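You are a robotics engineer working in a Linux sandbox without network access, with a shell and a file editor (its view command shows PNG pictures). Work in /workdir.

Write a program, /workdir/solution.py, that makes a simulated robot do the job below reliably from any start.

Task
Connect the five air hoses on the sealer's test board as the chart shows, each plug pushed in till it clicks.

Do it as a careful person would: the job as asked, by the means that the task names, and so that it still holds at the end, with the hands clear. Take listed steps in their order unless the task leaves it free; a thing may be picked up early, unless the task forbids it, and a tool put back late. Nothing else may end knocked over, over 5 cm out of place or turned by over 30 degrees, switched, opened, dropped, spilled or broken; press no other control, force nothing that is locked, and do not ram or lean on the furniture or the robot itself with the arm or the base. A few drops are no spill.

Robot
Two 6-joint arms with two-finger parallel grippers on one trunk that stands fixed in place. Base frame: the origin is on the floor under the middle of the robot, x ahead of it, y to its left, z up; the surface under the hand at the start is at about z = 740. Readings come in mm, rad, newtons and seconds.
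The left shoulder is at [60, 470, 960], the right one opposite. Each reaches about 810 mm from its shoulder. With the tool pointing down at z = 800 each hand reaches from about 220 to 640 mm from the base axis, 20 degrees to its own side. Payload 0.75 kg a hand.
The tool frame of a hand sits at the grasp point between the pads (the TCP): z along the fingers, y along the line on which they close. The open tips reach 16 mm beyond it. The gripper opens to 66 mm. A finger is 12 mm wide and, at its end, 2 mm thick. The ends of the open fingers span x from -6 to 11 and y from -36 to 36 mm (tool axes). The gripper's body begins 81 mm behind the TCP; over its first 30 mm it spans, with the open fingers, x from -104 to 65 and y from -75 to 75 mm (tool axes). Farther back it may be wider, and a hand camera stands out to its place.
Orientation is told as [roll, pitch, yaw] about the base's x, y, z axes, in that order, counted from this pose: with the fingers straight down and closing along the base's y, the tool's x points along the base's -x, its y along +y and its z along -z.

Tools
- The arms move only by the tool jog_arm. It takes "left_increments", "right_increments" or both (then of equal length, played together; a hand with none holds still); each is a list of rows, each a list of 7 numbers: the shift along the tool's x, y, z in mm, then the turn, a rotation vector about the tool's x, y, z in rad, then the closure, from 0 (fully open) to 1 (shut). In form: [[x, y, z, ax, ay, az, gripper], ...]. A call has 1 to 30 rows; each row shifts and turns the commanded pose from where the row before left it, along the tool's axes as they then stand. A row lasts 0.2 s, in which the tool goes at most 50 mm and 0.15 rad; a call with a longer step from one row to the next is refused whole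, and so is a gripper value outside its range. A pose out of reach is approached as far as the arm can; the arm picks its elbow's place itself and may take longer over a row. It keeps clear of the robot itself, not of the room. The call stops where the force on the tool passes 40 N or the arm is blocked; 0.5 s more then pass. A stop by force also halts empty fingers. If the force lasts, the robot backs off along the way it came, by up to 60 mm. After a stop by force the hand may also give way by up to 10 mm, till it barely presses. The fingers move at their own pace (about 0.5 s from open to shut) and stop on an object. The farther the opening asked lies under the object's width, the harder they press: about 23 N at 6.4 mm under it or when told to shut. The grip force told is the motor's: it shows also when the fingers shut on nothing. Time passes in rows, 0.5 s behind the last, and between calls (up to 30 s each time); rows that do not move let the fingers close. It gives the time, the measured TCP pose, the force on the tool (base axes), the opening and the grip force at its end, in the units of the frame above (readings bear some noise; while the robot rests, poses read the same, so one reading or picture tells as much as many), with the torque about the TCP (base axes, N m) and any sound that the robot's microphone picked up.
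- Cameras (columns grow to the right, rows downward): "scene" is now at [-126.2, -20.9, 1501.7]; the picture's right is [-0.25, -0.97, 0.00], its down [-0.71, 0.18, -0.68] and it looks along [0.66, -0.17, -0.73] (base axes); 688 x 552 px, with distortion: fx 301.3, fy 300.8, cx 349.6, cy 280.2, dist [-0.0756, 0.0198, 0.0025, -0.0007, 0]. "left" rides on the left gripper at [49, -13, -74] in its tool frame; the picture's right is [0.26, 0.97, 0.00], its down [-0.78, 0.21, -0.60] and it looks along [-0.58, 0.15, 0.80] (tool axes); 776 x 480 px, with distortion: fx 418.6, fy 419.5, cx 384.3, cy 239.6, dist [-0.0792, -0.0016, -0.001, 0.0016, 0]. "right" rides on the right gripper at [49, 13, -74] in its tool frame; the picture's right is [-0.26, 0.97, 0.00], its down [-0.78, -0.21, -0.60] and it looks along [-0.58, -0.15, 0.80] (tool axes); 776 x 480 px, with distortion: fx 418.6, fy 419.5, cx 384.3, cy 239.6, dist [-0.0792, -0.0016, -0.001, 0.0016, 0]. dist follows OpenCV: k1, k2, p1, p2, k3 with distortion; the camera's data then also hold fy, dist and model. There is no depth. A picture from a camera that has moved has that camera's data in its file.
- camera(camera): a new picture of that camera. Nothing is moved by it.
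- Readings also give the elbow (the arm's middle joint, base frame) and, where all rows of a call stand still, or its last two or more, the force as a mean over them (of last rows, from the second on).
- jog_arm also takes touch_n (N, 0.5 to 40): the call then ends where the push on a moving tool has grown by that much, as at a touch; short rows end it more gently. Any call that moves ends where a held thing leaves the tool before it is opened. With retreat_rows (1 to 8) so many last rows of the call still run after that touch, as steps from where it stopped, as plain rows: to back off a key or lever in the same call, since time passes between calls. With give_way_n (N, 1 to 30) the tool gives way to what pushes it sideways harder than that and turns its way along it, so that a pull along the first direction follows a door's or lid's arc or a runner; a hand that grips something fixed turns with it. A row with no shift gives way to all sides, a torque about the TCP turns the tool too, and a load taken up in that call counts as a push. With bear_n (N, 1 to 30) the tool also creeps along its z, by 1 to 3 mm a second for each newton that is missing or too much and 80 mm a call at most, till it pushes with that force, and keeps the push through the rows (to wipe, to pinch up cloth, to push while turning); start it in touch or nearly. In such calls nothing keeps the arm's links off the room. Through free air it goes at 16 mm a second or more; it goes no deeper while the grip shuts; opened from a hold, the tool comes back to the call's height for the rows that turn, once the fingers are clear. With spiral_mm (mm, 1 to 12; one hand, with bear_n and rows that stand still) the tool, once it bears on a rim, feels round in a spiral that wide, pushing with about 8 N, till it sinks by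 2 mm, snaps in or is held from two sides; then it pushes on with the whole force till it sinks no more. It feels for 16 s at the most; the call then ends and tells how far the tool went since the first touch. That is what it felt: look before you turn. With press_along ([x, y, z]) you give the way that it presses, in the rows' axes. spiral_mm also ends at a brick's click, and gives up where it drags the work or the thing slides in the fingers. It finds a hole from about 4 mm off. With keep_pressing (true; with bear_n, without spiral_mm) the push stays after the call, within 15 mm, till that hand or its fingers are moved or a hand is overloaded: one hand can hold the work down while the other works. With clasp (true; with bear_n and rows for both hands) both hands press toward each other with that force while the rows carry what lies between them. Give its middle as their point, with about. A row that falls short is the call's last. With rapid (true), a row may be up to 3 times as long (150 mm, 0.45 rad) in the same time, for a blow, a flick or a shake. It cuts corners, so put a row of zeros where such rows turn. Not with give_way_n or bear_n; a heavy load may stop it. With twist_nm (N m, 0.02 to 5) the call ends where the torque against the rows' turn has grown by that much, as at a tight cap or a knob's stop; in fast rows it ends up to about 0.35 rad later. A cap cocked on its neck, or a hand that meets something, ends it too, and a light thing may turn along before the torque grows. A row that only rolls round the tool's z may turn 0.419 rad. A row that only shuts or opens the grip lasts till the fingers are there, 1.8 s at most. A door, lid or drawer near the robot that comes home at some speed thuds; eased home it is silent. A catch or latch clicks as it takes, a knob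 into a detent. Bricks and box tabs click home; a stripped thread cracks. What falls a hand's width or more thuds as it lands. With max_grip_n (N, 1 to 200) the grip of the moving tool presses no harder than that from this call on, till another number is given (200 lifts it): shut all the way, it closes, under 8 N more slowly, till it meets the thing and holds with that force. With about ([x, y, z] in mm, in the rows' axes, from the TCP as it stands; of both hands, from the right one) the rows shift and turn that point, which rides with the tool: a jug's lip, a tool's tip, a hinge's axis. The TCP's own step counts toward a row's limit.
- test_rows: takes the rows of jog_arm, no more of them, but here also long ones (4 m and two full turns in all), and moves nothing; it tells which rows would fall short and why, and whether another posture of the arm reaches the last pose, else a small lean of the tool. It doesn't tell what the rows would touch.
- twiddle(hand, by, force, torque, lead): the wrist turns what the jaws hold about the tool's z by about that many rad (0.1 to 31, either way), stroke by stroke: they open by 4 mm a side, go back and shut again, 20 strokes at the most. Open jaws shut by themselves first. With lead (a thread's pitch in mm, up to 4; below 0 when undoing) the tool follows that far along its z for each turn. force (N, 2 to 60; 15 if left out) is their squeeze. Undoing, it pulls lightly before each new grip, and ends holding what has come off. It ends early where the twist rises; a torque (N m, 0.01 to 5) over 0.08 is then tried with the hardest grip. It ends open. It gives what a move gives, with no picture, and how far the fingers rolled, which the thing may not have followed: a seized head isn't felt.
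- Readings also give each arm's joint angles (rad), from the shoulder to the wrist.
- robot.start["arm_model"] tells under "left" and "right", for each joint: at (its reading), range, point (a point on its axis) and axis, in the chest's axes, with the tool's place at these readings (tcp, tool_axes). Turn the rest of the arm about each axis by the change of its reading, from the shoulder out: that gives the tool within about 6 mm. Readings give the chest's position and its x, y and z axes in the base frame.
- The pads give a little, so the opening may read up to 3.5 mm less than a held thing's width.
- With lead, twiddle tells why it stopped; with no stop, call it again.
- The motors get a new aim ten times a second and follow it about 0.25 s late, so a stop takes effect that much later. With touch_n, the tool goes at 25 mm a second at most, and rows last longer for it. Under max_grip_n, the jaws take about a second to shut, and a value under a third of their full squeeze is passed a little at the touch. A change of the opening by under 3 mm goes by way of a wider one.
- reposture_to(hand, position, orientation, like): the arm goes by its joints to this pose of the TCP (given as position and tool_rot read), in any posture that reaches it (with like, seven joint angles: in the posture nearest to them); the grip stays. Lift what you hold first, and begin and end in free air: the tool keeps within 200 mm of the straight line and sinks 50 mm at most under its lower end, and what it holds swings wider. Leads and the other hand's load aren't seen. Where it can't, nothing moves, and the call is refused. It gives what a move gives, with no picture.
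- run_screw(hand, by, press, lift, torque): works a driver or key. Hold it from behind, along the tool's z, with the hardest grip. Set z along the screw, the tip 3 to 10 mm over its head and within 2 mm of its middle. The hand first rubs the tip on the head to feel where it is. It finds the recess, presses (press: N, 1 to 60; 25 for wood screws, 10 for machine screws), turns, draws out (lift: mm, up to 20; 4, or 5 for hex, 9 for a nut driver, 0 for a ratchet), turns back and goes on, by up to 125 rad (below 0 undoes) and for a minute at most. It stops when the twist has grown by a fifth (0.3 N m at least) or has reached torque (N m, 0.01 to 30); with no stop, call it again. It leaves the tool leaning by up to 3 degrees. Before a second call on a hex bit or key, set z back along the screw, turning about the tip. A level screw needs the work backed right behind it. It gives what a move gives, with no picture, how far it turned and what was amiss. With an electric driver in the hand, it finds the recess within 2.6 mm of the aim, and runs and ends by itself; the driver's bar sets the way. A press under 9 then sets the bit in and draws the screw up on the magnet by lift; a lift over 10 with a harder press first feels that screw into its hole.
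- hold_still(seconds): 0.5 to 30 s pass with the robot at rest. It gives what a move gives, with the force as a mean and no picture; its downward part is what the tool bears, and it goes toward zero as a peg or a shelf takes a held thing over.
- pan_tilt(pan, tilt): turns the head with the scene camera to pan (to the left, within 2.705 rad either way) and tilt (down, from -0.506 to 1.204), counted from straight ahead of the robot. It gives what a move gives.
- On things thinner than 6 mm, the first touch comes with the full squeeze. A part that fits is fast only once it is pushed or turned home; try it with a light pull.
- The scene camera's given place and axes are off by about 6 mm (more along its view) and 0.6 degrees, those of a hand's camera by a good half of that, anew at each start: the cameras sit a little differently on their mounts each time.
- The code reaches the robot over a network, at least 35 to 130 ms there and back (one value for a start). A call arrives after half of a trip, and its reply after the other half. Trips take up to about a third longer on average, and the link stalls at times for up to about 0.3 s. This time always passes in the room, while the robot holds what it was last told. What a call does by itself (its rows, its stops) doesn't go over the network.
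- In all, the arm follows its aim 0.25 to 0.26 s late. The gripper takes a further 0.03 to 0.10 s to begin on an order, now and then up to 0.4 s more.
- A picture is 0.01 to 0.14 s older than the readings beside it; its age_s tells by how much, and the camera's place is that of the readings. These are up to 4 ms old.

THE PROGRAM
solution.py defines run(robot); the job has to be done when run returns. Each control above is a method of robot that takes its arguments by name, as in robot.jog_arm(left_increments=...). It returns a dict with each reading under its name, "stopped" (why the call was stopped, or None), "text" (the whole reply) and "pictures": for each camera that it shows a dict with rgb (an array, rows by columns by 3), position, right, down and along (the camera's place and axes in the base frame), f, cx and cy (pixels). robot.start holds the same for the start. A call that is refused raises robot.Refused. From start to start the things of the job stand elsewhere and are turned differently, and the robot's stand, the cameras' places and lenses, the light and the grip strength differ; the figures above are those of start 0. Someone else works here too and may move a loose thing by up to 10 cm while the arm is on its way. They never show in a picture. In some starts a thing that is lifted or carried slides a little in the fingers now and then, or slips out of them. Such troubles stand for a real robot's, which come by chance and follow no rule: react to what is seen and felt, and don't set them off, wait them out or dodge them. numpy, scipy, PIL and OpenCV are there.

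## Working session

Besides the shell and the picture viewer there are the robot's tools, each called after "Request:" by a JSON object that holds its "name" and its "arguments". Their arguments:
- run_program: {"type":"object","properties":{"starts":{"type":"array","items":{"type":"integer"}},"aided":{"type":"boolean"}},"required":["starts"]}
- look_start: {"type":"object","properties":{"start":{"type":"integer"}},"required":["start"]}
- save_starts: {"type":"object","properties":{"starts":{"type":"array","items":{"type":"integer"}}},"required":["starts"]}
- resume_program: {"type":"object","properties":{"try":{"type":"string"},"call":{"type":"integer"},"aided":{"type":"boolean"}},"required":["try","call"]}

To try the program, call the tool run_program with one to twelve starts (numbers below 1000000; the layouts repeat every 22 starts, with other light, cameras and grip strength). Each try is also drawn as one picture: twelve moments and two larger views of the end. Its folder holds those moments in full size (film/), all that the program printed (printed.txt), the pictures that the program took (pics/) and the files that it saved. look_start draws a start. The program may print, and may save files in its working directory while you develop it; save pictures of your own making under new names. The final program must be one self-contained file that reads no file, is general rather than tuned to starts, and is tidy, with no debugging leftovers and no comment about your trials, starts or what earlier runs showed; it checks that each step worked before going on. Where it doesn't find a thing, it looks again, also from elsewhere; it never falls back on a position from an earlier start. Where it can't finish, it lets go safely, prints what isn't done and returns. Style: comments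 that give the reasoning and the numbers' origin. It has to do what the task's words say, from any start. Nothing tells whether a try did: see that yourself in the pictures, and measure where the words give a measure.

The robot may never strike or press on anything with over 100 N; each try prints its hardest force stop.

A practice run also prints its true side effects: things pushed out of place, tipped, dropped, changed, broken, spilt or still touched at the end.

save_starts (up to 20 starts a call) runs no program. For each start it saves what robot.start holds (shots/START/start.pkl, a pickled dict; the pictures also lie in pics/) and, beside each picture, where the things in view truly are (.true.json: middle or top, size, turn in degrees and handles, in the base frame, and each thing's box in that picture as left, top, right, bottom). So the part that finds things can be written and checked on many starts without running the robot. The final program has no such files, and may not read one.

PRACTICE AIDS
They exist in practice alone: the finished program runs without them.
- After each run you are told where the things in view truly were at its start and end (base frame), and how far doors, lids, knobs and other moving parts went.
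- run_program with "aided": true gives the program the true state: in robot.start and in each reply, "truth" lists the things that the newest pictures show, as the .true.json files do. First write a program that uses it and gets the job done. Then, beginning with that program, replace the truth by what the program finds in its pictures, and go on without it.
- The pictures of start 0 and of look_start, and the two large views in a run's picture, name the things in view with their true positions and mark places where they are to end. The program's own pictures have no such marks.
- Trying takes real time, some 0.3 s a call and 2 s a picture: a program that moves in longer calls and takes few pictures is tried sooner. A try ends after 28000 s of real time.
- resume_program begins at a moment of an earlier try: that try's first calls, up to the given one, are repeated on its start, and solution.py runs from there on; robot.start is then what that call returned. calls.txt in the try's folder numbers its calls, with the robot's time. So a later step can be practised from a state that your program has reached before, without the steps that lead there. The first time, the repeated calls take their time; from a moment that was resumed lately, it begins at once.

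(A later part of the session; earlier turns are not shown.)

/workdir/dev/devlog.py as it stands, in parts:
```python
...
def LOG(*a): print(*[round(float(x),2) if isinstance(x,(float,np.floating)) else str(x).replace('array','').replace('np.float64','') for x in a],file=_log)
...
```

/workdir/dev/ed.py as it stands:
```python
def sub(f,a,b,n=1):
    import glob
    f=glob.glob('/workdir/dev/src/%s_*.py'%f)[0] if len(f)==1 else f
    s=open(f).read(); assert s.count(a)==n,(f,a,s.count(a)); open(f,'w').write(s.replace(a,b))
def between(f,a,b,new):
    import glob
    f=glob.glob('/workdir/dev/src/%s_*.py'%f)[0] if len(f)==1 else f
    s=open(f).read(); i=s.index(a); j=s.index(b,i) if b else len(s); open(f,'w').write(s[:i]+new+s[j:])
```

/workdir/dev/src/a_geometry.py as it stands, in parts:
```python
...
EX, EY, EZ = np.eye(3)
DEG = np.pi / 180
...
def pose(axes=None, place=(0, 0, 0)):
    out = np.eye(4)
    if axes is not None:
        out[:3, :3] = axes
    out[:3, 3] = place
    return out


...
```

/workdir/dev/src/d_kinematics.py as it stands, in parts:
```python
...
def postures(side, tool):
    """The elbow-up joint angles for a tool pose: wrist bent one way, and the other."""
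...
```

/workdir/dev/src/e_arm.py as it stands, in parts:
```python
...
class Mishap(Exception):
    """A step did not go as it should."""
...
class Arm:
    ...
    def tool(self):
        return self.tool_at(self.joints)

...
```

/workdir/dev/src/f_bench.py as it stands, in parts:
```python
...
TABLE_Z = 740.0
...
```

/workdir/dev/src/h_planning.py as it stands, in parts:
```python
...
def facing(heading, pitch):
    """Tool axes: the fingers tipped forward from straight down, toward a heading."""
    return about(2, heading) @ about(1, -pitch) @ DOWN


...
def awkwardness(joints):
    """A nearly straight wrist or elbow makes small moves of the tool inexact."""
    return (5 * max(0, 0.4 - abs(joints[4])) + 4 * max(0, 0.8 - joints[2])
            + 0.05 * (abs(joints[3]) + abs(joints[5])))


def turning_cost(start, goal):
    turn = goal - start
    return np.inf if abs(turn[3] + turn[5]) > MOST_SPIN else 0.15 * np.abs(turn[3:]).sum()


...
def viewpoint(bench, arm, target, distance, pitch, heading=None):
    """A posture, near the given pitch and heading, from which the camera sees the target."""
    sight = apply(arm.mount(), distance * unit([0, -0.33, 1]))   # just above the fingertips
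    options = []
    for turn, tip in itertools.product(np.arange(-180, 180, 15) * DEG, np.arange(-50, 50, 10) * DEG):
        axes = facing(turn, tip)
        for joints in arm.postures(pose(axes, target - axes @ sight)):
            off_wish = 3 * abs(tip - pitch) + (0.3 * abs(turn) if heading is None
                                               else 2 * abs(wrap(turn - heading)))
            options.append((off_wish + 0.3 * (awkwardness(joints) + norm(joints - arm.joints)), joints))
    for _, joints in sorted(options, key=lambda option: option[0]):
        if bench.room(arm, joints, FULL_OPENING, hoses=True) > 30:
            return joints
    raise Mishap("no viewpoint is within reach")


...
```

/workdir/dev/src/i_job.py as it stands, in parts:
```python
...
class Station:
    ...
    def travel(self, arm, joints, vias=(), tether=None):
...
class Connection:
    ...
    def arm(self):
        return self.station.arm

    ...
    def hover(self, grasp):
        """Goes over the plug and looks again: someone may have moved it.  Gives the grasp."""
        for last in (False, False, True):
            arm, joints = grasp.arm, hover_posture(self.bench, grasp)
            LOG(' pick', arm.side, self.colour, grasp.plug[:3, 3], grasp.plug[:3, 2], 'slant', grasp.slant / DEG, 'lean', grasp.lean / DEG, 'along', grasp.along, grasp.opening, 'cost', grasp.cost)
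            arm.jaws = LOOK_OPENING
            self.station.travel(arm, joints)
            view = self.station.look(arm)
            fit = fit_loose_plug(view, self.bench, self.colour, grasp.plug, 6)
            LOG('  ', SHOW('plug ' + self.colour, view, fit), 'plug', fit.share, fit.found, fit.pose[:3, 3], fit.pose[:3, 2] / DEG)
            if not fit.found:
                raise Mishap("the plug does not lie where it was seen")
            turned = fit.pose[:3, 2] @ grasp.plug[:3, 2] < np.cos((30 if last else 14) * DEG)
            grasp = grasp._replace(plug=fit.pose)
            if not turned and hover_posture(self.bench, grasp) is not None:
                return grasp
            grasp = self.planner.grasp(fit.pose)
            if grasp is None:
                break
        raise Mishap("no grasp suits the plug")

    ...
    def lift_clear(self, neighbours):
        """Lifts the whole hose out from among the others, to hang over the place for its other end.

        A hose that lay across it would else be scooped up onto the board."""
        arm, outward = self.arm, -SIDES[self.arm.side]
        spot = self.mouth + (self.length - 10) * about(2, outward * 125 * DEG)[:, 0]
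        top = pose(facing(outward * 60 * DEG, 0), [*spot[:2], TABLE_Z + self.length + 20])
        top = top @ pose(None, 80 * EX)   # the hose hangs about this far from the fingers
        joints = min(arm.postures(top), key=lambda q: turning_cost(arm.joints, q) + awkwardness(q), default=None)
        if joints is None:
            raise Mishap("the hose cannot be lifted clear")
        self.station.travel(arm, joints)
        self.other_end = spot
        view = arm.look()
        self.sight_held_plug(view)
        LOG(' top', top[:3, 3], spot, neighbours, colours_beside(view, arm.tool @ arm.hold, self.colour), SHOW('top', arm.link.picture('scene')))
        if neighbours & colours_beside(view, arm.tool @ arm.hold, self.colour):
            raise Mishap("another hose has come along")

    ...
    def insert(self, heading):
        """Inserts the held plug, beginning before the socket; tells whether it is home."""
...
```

View /workdir/tmp/a.png

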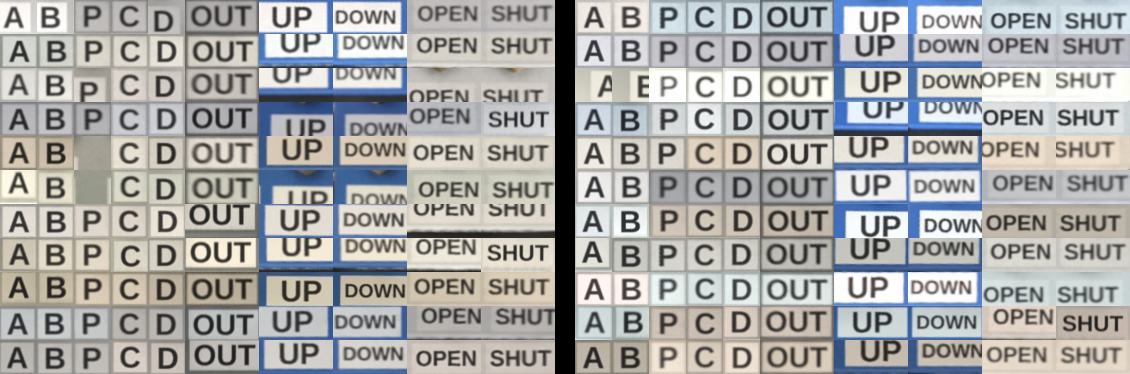

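```bash
cd /workdir; grep -h -A2 "out of reach" runs/01[679]_*/log.txt | sed 's/approached as far as the arm can//;s/the arm can.t take that pose from this posture//g' | cut -c1-170; cat runs/01[679]_*/log.txt | grep -c take_aim;  cat runs/01[679]_*/log.txt | grep "take_aim.*False" | wc -l; python - <<'EOF'
import glob,re,numpy as np
Q=[];G=[]
for f in glob.glob('/workdir/runs/01[679]_*/log.txt'):
    for l in open(f):
        if 'travel' in l:
            a,b=re.findall(r'\[(.*?)\]',l); Q.append(np.array(a.split(),float)); G.append(np.array(b.split(),float))
Q=np.array(Q);G=np.array(G); print(len(Q),np.abs(G).max(0),(np.abs(G[:,[0,1,2,4]]).max(1)>40).sum(),(np.abs(Q[:,3])>130).sum(),(Q[:,4]<0).sum())
EOF
cat > /tmp/e.py <<'EOF'
import sys; sys.path.insert(0,'/workdir/dev')
from ed import *
between('i','        top = pose(facing(outward * 60','        self.station.travel(arm, joints)\n        self.other_end','''        options = []
        for heading in np.array([90, 75, 60]) * DEG:   # side-on, the hand is farthest from the table's edge
            top = pose(facing(outward * heading, 0), [*spot[:2], TABLE_Z + self.length + 20])
            top = top @ pose(None, 80 * EX)   # the hose bows out this far from the fingers
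            options += [(turning_cost(arm.joints, joints) + awkwardness(joints) - heading, joints)
                        for joints in arm.postures(top)]
        if not options:
            raise Mishap("the hose cannot be lifted clear")
        joints = min(options, key=lambda option: option[0])[1]
''')
sub('i',"LOG(' top', top[:3, 3],","LOG(' top', arm.tool[:3, 3], np.round(arm.tool[:2, 0], 2),")
EOF
python /tmp/e.py; sed -n 1,400p dev/src/b_edges.py; cat dev/src/d_kinematics.py
```

```text
   note 308.2 ["left hand out of reach, : row 25 (row 25: ; short by 24.0 mm and 0.105 rad)"]
take_aim left True [ -0.3 -16.3  -6.8   0.3   1.9  -1.3]
  travel right 19 [ 38.  21. 117.  53.  33.  83.] lag [ 3. 10. -6.  1.  1.  7.]
--
   note 472.0 ["left hand out of reach, : row 12 (row 12: ; short by 6.0 mm and 0.07 rad)"]
  travel left 28 [ 56.  44.  42.  15.  82. 135.] lag [  175.   442. -1085.  -781.  1442.  2199.]
take_aim left True [  0.1 -15.1  -6.9   3.4   1.2  -5.9]
--
   note 701.2 ["left hand out of reach, : row 24 (row 24: ; short by 4.0 mm and 0.017 rad)"]
take_aim left True [  0.6 -15.   -8.6   0.7   1.5  -2.6]
  travel right 20 [ 63.  46.  66.  -6.  80. -28.] lag [ 1.  4. -1.  0. -1.  0.]
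323
0
2672 [ 175.  442. 1085.  781. 1442. 2199.] 2 70 222

# ---------------------------------------------------------------------------
# Fitting a known shape to the edges in a picture.  Glare whites out whole
# faces, so shapes are found by their many edges and not by patches of colour.
# ---------------------------------------------------------------------------

# How the colour (red, green, blue) inside an edge differs from that outside.
BRIGHTER = np.array([1, 1, 1]) / 3
DARKER = -BRIGHTER
BLUER = np.array([-0.8, -0.2, 1.0])
REDDER = np.array([1.0, -0.5, -0.5])
GREENER = np.array([-0.7, 1.0, -0.3])
YELLOWER = np.array([0.6, 0.4, -1.0])
ANY_CHANGE = np.zeros(3)

# One point on an edge: `round` is the radius of a rounded edge or of a
# cylinder about `at`, `slack` how far the true edge may lie from the model's.
EDGE = np.dtype([("at", float, 3), ("along", float, 3), ("out", float, 3),
                 ("tint", float, 3), ("round", float), ("slack", float)])


def edge_points(at, along, out, tint, rounding=0.0, slack=0.1):
    points = np.zeros(len(at), EDGE)
    for key, value in zip(EDGE.names, (at, along, out, tint, rounding, slack)):
        points[key] = value
    return points


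def line_edge(a, b, out, tint, spacing, rounding=0.0, slack=0.1):
    a, b = np.asarray(a, float), np.asarray(b, float)
    count = max(2, int(norm(b - a) / spacing))
    shares = (np.arange(count) + 0.7) / (count + 0.4)
    return edge_points(a + shares[:, None] * (b - a), unit(b - a), out, tint, rounding, slack)


def rectangle_edge(middle, half_u, half_v, tint, spacing, slack=0.1):
    middle = np.asarray(middle, float)
    return np.concatenate([
        line_edge(middle + u - v, middle + u + v, unit(u), tint, spacing, slack=slack)
        for u, v in ((half_u, half_v), (-half_u, half_v), (half_v, half_u), (-half_v, half_u))])


def circle_edge(middle, radius, tint, count, slack=0.1):
    """A circle about the z axis."""
    angles = (np.arange(count) + 0.5) * 2 * np.pi / count
    out = np.column_stack([np.cos(angles), np.sin(angles), 0 * angles])
    return edge_points(middle + radius * out, np.cross(EZ, out), out, tint, slack=slack)


def cylinder_sides(foot, top, radius, eye, tint, spacing, slack=0.1):
    across = unit(np.cross(np.subtract(top, foot), eye - foot))
    return np.concatenate([line_edge(foot, top, sign * across, tint, spacing, radius, slack)
                           for sign in (1, -1)])


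def cylinder_outline(foot, height, radius, eye, tint, count):
    """The outline of an upright cylinder as the eye sees it."""
    foot = np.asarray(foot, float)
    top = foot + height * EZ
    parts = [cylinder_sides(foot, top, radius, eye, tint, 2 * np.pi * radius / count)]
    for middle, cap in ((foot, -EZ), (top, EZ)):
        rim = circle_edge(middle, radius, tint, count)
        to_eye = eye - rim["at"]
        rim = rim[(to_eye @ cap > 0) != (np.sum(to_eye * rim["out"], 1) > 0)]
        rim["out"] += cap
        parts.append(rim)
    return np.concatenate(parts)


def box_outline(low, high, eye, tint, spacing, rounding, slack):
    """The edges of a box that part a face turned to the eye from one turned away."""
    ends = np.array([np.add(low, rounding), np.subtract(high, rounding)])
    parts = [np.zeros(0, EDGE)]
    for k, first, second in itertools.product(range(3), (0, 1), (0, 1)):
        i, j = (k + 1) % 3, (k + 2) % 3
        a, b, out = ends[0].copy(), ends[1].copy(), np.zeros(3)
        a[i] = b[i] = ends[first, i]
        a[j] = b[j] = ends[second, j]
        out[i], out[j] = 2 * first - 1, 2 * second - 1
        if ((eye - a)[i] * out[i] > 0) != ((eye - a)[j] * out[j] > 0):
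            parts.append(line_edge(a, b, out, tint, spacing, rounding, slack))
    return np.concatenate(parts)


def hidden_by_box(points, eye, low, high):
    """Which points the box hides from the eye (slab test)."""
    way = eye - points
    way = np.where(np.abs(way) < 1e-9, 1e-9, way)
    a, b = (low - points) / way, (high - points) / way
    enter, leave = np.minimum(a, b).max(1), np.maximum(a, b).min(1)
    return (leave > np.maximum(enter, 0)) & (enter < 1)


class View:
    """A picture with its lens; `frame` is the camera's pose in the base frame."""

    def __init__(self, picture):
        self.rgb = cv2.GaussianBlur(np.asarray(picture["rgb"], np.float32), (0, 0), 0.7)
        self.height, self.width = self.rgb.shape[:2]
        self.focal = np.array([picture["f"], picture.get("fy", picture["f"])], float)
        self.centre = np.array([picture["cx"], picture["cy"]], float)
        self.dist = np.array(picture.get("dist", np.zeros(5)), float)
        self.frame = pose(axes_from(picture["along"], picture["right"]), picture["position"])
        self.open = np.ones((self.height, self.width), np.uint8)   # 0 where a finger is

    def pixels(self, points):
        """Pixels of points given in the camera's frame (OpenCV's lens model)."""
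        x, y = np.moveaxis(points[..., :2] / np.maximum(points[..., 2:], 1.0), -1, 0)
        k1, k2, p1, p2, k3 = self.dist
        r2 = np.minimum(x * x + y * y, 3.0)   # the polynomial folds back far outside
        gain = 1 + r2 * (k1 + r2 * (k2 + r2 * k3))
        near = r2 < 3.0
        u = x * gain + near * (2 * p1 * x * y + p2 * (r2 + 2 * x * x))
        v = y * gain + near * (p1 * (r2 + 2 * y * y) + 2 * p2 * x * y)
        return np.stack([u, v], -1) * self.focal + self.centre

    def project(self, points):
        return self.pixels(apply(inverse(self.frame), points))

    def rays(self, pixels):
        lens = np.array([[self.focal[0], 0, self.centre[0]],
                         [0, self.focal[1], self.centre[1]], [0, 0, 1]])
        flat = cv2.undistortPoints(np.array(pixels, float).reshape(-1, 1, 2), lens, self.dist)
        return unit(np.c_[flat[:, 0], np.ones(len(flat))]) @ self.frame[:3, :3].T

    def on_level(self, pixels, z):
        rays, eye = self.rays(pixels), self.frame[:3, 3]
        return eye + rays * ((z - eye[2]) / rays[:, 2:])

    def shows(self, pixels):
        """Which pixels lie in the picture and not behind a finger."""
        u, v = np.moveaxis(np.rint(np.clip(pixels, -1e5, 1e5)).astype(int), -1, 0)
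        inside = (u >= 2) & (u < self.width - 2) & (v >= 2) & (v < self.height - 2)
        return inside & (self.open[np.where(inside, v, 0), np.where(inside, u, 0)] > 0)

    def colours(self, pixels):
        grid = np.clip(pixels, -1e4, 1e4).astype(np.float32)
        rows = grid.reshape(len(grid), -1, 2)
        found = cv2.remap(self.rgb, rows, None, cv2.INTER_LINEAR, borderMode=cv2.BORDER_REPLICATE)
        return found.reshape(grid.shape[:-1] + (3,))


class Fit:
    """Fits a shape's pose in the camera's frame, from a guess and its covariance.

    `shape(eye)` gives the edges seen from a place in the shape's frame.  The
    covariance is that of a nudge of the frame `pivot`, which carries the shape.
    After run(): `frame`, its covariance `cov`, `support` (edge points found
    where they should be) and `share` (their part of all that could be seen).
    """

    def __init__(self, view, shape, guess, cov, pivot=None):
        self.view, self.shape, self.prior = view, shape, cov
        self.pivot = guess if pivot is None else pivot
        self.offset = inverse(self.pivot) @ guess
        self.frame, self.cov, self.step = guess, cov, np.zeros(6)
        self.support = self.share = 0.0
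        self.score = -np.inf

    def _frame(self, step):
        return self.pivot @ nudge(step) @ self.offset

    def _layout(self, step, margin):
        """The edges near the picture, their pixels, outward normals and Jacobian."""
        frame, view = self._frame(step), self.view
        eye = inverse(frame)[:3, 3]
        edges = self.shape(eye)
        side = unit(np.cross(edges["along"], edges["at"] - eye))
        side *= np.where(np.sum(side * edges["out"], 1) < 0, -1, 1)[:, None]
        at = edges["at"] + side * edges["round"][:, None]
        seen = apply(frame, at)
        pixels = view.pixels(seen)
        size = np.array([view.width, view.height])
        keep = (seen[:, 2] > 30) & np.all(np.abs(pixels - size / 2) < size / 2 + margin, 1)
        edges, at, side, pixels = edges[keep], at[keep], side[keep], pixels[keep]
        along = unit(view.pixels(apply(frame, at + 0.05 * edges["along"])) - pixels)
        normals = along[:, ::-1] * [1, -1]
        outward = view.pixels(apply(frame, at + 0.05 * side)) - pixels
        normals *= np.where(np.sum(normals * outward, 1) < 0, -1, 1)[:, None]
        jacobian = np.stack([view.pixels(apply(self._frame(step + change), at)) - pixels
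                             for change in 1e-4 * np.eye(6)], -1) / 1e-4
        slack = np.hypot(0.4, edges["slack"] * view.focal[0] / seen[keep, 2])
        return edges, pixels, normals, jacobian, slack

    def _candidates(self, count):
        """Coarse-to-fine beam search over the poses that the covariance allows."""
        edges, pixels, normals, jacobian, _ = self._layout(np.zeros(6), 40)
        if len(edges) < 8:
            return []
        # Axes of the search: a step of 1 along one moves the edges by 1 px (rms).
        root = np.linalg.cholesky(self.prior)
        motion = jacobian.reshape(-1, 6) @ root
        variance, directions = np.linalg.eigh(motion.T @ motion / len(edges))
        sigma = np.sqrt(np.maximum(variance, 1e-9))
        basis = root @ directions / sigma
        stride = 2.0
        while np.prod(2 * np.rint(2.8 * sigma / stride) + 1) > 9000:
            stride *= 1.2
        beam = np.array(list(itertools.product(
            *[stride * np.arange(-n, n + 1) for n in np.rint(2.8 * sigma / stride)])))
        while True:
            some = thinned(pixels, normals, max(4.0, stride))
            moves = (jacobian[some] @ basis).astype(np.float32)
            score = self._blurred_score(edges[some], pixels[some], normals[some],
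                                        moves, beam, stride)
            score -= 0.25 * np.sum((beam / sigma) ** 2, 1)
            if stride <= 2.0:
                return best_apart(beam, score, 5.0, count) @ basis.T
            beam = best_apart(beam, score, 1.2 * stride, 14)
            stride = max(2.0, stride / 1.8)
            around = [s for s in itertools.product(*[(-1, 0, 1) if 3 * s > stride else (0,)
                                                     for s in sigma])
                      if np.count_nonzero(s) <= 3]
            beam = (beam[:, None] + stride * np.array(around)).reshape(-1, 6)

    def _blurred_score(self, edges, pixels, normals, moves, beam, stride):
        view, blur = self.view, 0.6 * stride
        weight = cv2.GaussianBlur(view.open.astype(np.float32), (0, 0), blur)[..., None]
        soft = cv2.GaussianBlur(view.rgb * view.open[..., None], (0, 0), blur) / (weight + 1e-4)
        score = np.zeros(len(beam))
        for tint in np.unique(edges["tint"], axis=0):
            own = np.all(edges["tint"] == tint, 1)
            plane = soft @ (tint if tint.any() else BRIGHTER).astype(np.float32)
            # Slope times 2.5 * blur is the height of the step in grey levels.
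            slopes = [np.pad(cv2.Sobel(plane, cv2.CV_32F, dx, 1 - dx) * view.open, 1).ravel()
                      * (2.5 * blur / 8) for dx in (1, 0)]
            at = pixels[own].astype(np.float32)[..., None] + moves[own] @ beam.T.astype(np.float32)
            index = (np.clip(at[:, 1] + 1.5, 0, view.height + 1).astype(np.int32) * (view.width + 2)
                     + np.clip(at[:, 0] + 1.5, 0, view.width + 1).astype(np.int32))
            way = normals[own].astype(np.float32)
            drop = -(slopes[0][index] * way[:, :1] + slopes[1][index] * way[:, 1:])
            strength = drop / (np.abs(drop) + 20)
            score += (np.maximum(strength, 0.4 * strength) if tint.any()
                      else 0.6 * np.abs(strength)).sum(0)
        return score

    def _measure(self, edges, pixels, normals, reach):
        """For each edge point: the offset to the picture's edge, and trust in it."""
        offsets = np.arange(-reach - 2, reach + 3)
        ends = pixels[:, None] + normals[:, None] * offsets[:, None]
        along = normals[:, None, ::-1] * [1, -1]
        profile = sum(self.view.colours(ends + k * along) for k in (-1.2, 0, 1.2)) / 3
        change = profile[:, :-2] - profile[:, 2:]
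        drop = np.where(edges["tint"].any(1)[:, None],
                        np.einsum("nsc,nc->ns", change, edges["tint"]), norm(change) / 1.7)
        before, here, after = drop[:, :-2], drop[:, 1:-1], drop[:, 2:]
        offsets, shown = offsets[2:-2], self.view.shows(ends[:, 2:-2])
        trust = (here >= before) * (here > after) * (here > 3) * shown * here / (np.abs(here) + 6)
        best = np.argmax(trust * np.exp(-0.5 * (offsets / reach) ** 2), 1)
        pick = np.arange(len(best)), best
        bend = np.maximum(2 * here[pick] - before[pick] - after[pick], 1e-6)
        between = np.clip(0.5 * (after[pick] - before[pick]) / bend, -0.5, 0.5)
        return offsets[best] + between, trust[pick], shown[:, reach]

    def _refine(self, step):
        """Robust Gauss-Newton from this step; keeps the result if it is the best so far."""
        stiffness = np.linalg.inv(self.prior)
        for reach in (5, 3, 2):
            edges, pixels, normals, jacobian, slack = self._layout(step, 0)
            if len(edges) < 8:
                return
            offset, trust, shown = self._measure(edges, pixels, normals, reach)
            rows = np.einsum("nu,nuk->nk", normals, jacobian)
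            change = np.zeros(6)
            for width in (reach, 0.6 * reach, 0.4 * reach, 0.3 * reach):
                miss = offset - rows @ change
                weight = trust / slack ** 2 / (1 + (miss / (width + slack)) ** 2) ** 2
                # Neighbouring points share their errors: each counts a quarter.
                normal = 0.25 * (rows.T * weight) @ rows + stiffness
                change = np.linalg.solve(normal, 0.25 * (rows.T * weight) @ offset
                                         - stiffness @ step)
            step = step + change
        agree = trust * np.exp(-0.5 * ((offset - rows @ change) / (1.5 * slack)) ** 2)
        score = agree.sum() - 0.15 * shown.sum() - 0.5 * step @ stiffness @ step
        if score > self.score:
            self.score, self.step, self.frame = score, step, self._frame(step)
            self.cov = np.linalg.inv(normal)
            self.support, self.share = agree.sum(), agree.sum() / max(shown.sum(), 1)
            self.edges, self.agree = edges[shown], agree[shown]

    def run(self, tries=3):
        for step in self._candidates(tries):
            self._refine(step)
        return self


def thinned(pixels, normals, cell):
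    """Indices of about one edge point per cell and direction, 450 at the most."""
    quadrant = np.rint(np.arctan2(normals[:, 1], normals[:, 0]) * 2 / np.pi) % 4
    index = np.unique(np.c_[np.floor(pixels / cell), quadrant], axis=0, return_index=True)[1]
    return index[np.linspace(0, len(index) - 1, min(len(index), 450)).astype(int)]


def best_apart(points, score, distance, count):
    """The best-scoring points that lie at least this far from each other."""
    kept, score = [], score.astype(float)
    while len(kept) < count and np.isfinite(score.max()):
        kept.append(points[np.argmax(score)])
        score[norm(points - kept[-1]) < distance] = -np.inf
    return np.array(kept)


# ---------------------------------------------------------------------------
# The arms.  Link lengths and joint ranges are those of robot.start["arm_model"].
# ---------------------------------------------------------------------------

SIDES = {"left": -1, "right": 1}   # the sense of waist, forearm roll and wrist roll
SHOULDERS = {"left": np.array([60.0, 470, 960]), "right": np.array([60.0, -470, 960])}
UPPER_ARM, FOREARM, HAND = np.array([59.5, 0, 300]), 300.0, 199.8
TOOL_AXES = np.array([[0, 0, 1.0], [0, 1, 0], [-1, 0, 0]])
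DOWN = np.diag([-1.0, 1, -1])
# The joints' ranges, less 0.15 rad for their zero errors and for the lead over friction.
JOINT_LOW = np.array([-2.9, -1.65, 0.35, -2.9, -1.68, -2.9])
JOINT_HIGH = np.array([2.9, 1.1, 2.95, 2.9, 2.05, 2.9])


def about(axis, angle):
    c, s = np.cos(angle), np.sin(angle)
    return np.array((((1, 0, 0), (0, c, -s), (0, s, c)), ((c, 0, s), (0, 1, 0), (-s, 0, c)),
                     ((c, -s, 0), (s, c, 0), (0, 0, 1)))[axis])


def chain(side, joints, stretch=(0, 0, 0)):
    """The tool's pose, and a point on each joint's axis with that axis."""
    sense, shoulder = SIDES[side], SHOULDERS[side]
    upper = about(2, sense * joints[0]) @ about(1, joints[1])
    fore = upper @ about(1, joints[2] - np.pi / 2)
    hand = fore @ about(0, sense * joints[3]) @ about(1, joints[4])
    elbow = shoulder + upper @ (UPPER_ARM + stretch[0] * EZ)
    wrist = elbow + fore[:, 0] * (FOREARM + stretch[1])
    tool = pose(hand @ about(0, sense * joints[5]) @ TOOL_AXES,
                wrist + hand[:, 0] * (HAND + stretch[2]))
    return (tool, np.array([shoulder, shoulder, elbow, wrist, wrist, wrist]),
            np.array([sense * EZ, upper[:, 1], upper[:, 1],
                      sense * fore[:, 0], hand[:, 1], sense * hand[:, 0]]))


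def jacobian(side, joints, point):
    """Turn and shift (rows) of a point that rides on the tool, for each joint (columns)."""
    _, points, axes = chain(side, joints)
    return np.vstack([axes.T, np.cross(axes, point - points).T])


def joint_step(side, joints, now, goal):
    """The small joint change that takes a frame on the tool from `now` to `goal`."""
    weight = np.array([100, 100, 100, 1, 1, 1])   # 0.01 rad counts as much as 1 mm
    rows = weight[:, None] * jacobian(side, joints, now[:3, 3])
    miss = weight * np.r_[rotvec(goal[:3, :3] @ now[:3, :3].T), goal[:3, 3] - now[:3, 3]]
    return np.linalg.solve(rows.T @ rows + 25 * np.eye(6), rows.T @ miss)


def postures(side, tool):
    """The elbow-up joint angles for a tool pose: wrist bent one way, and the other."""
    sense = SIDES[side]
    wrist = tool[:3, 3] - HAND * tool[:3, 2] - SHOULDERS[side]
    upper, kink = norm(UPPER_ARM), np.arctan2(UPPER_ARM[0], UPPER_ARM[2])
    cosine = (wrist @ wrist - upper ** 2 - FOREARM ** 2) / (2 * upper * FOREARM)
    if abs(cosine) >= 1:
        return []
    waist, bend = np.arctan2(wrist[1], wrist[0]), np.arccos(cosine)
    lean = (np.arctan2(norm(wrist[:2]), wrist[2])
            - np.arctan2(FOREARM * np.sin(bend), upper + FOREARM * cosine))
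    rest = (about(2, waist) @ about(1, lean + bend - np.pi / 2)).T @ tool[:3, :3] @ TOOL_AXES.T
    pitch = np.arccos(np.clip(rest[0, 0], -1, 1))
    roll, spin = np.arctan2(rest[1, 0], -rest[2, 0]), np.arctan2(rest[0, 1], rest[0, 2])
    return [np.array([sense * waist, lean - kink, bend + kink, sense * wrap(roll + flip),
                      -pitch if flip else pitch, sense * wrap(spin + flip)])
            for flip in (0, np.pi)]
```

```bash
cd /workdir; ls; ls dev dev/src; wc -l dev/src/*.py; cat dev/build.sh; cat dev/devlog.py
```

```text
__pycache__
dev
pics
runs
shots
solution.py
start0
tmp
dev:
along.py
ba0.pkl
bias.py
boards.pkl
brief.sh
build.sh
devlog.py
drops.py
ed.py
exp1.py
exp2.py
exp3.py
exp4.py
exp5.py
exp6.py
exp7.py
exp8.py
exp_common.py
kin.py
lib.py
mont.py
moved.py
ortho.py
regr.py
sec.sh
src
src_bak1
src_bak2
src_bak3
t1.py
t10.py
t11.py
t12.py
t13.py
t14.py
t15.py
t16.py
t17.py
t18.py
t19.py
t2.py
t20.py
t21.py
t22.py
t23.py
t24.py
t25.py
t26.py
t27.py
t28.py
t3.py
t30.py
t31.py
t32.py
t33.py
t34.py
t4.py
t5.py
t6.py
t7.py
t8.py
t9.py
trail.py
x_drop.py
x_force.py

dev/src:
a_geometry.py
b_edges.py
c_shapes.py
d_kinematics.py
e_arm.py
f_bench.py
g_finding.py
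h_planning.py
i_job.py
    83 dev/src/a_geometry.py
   301 dev/src/b_edges.py
   123 dev/src/c_shapes.py
    68 dev/src/d_kinematics.py
   209 dev/src/e_arm.py
   177 dev/src/f_bench.py
   261 dev/src/g_finding.py
   232 dev/src/h_planning.py
   522 dev/src/i_job.py
  1976 total
#!/bin/sh
cd /workdir; cat dev/src/*.py dev/devlog.py $1 > solution.py; python -m pyflakes solution.py 2>/dev/null || python -m py_compile solution.py
import pickle,time
np.set_printoptions(precision=1,suppress=True,linewidth=190)
_log=open('log.txt','w',buffering=1)
def LOG(*a): print(*[round(float(x),2) if isinstance(x,(float,np.floating)) else str(x).replace('array','').replace('np.float64','') for x in a],file=_log)
def SAY(*a): LOG(*a); print(a[0],a[1].split()[-1],end='; ')
def draw(view,*fits):
    im=np.clip(view.rgb[...,::-1],0,255).astype(np.uint8).copy()
    for f in fits:
        if f is None: continue
        e,p,n,j,s=f._layout(f.step,0)
        if not len(e): continue
        off,tr,sh=f._measure(e,p,n,2)
        for q,o,t,v in zip(p,off,tr,sh):
            if v: cv2.circle(im,tuple(np.rint(q*8).astype(int)),6,(0,255,0) if t>0 and abs(o)<1 else (0,0,255),-1,cv2.LINE_AA,3)
    return im
_n=[0]; _job=[]; _rec=open('views.pkl','wb')
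def _picture(self,camera):
    r=self.robot.camera(camera=camera); v=View(r['pictures'][camera]); _n[0]+=1; v.n=_n[0]; v.truth=r.get('truth'); return v
Link.picture=_picture
_prep=Station.prepare
def _prepare(self): _job.append(self); _prep(self)
Station.prepare=_prepare
def HOOK(x): pass
def MARK(x): pass
def SHOW(name,view,*fits):
    b=_job[0].bench; a=_job[0].arm
    pickle.dump(dict(n=view.n,name=name,frame=view.frame,mask=cv2.imencode('.png',view.open)[1],truth=view.truth,board=b and b.board,seated=b and set(b.seated),
        tool=a and a.tool,hold=a and a.hold,joints=a and a.joints,side=a and a.side,arms=[(x.errors,x.told_mount) for x in _job[0].arms],fits=[(view.frame@f.frame,f.share) for f in fits if f]),_rec); _rec.flush()
    cv2.imwrite('d%03d_%s.jpg'%(view.n,name.replace(' ','_')),draw(view,*fits),[1,88]); return 'd%03d'%view.n
def NOTE(r):
    x=[l for l in r['text'].split('\n') if not l.startswith(('left_','right_','chest','head','time','stops so far','heard: snap')) and 'joints allow' not in l]
    if x: LOG('   note',r['time_s'],x)
_run=run; _t0=time.time()
def _report(self,m): SAY('M',self.socket); LOG('MISHAP',m)
Connection.report=_report
def run(robot): _run(robot); print('sim %d real %d cpu %d pics %d'%(_job[0].link.readings['time_s'],time.time()-_t0,time.process_time(),_n[0]))
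```

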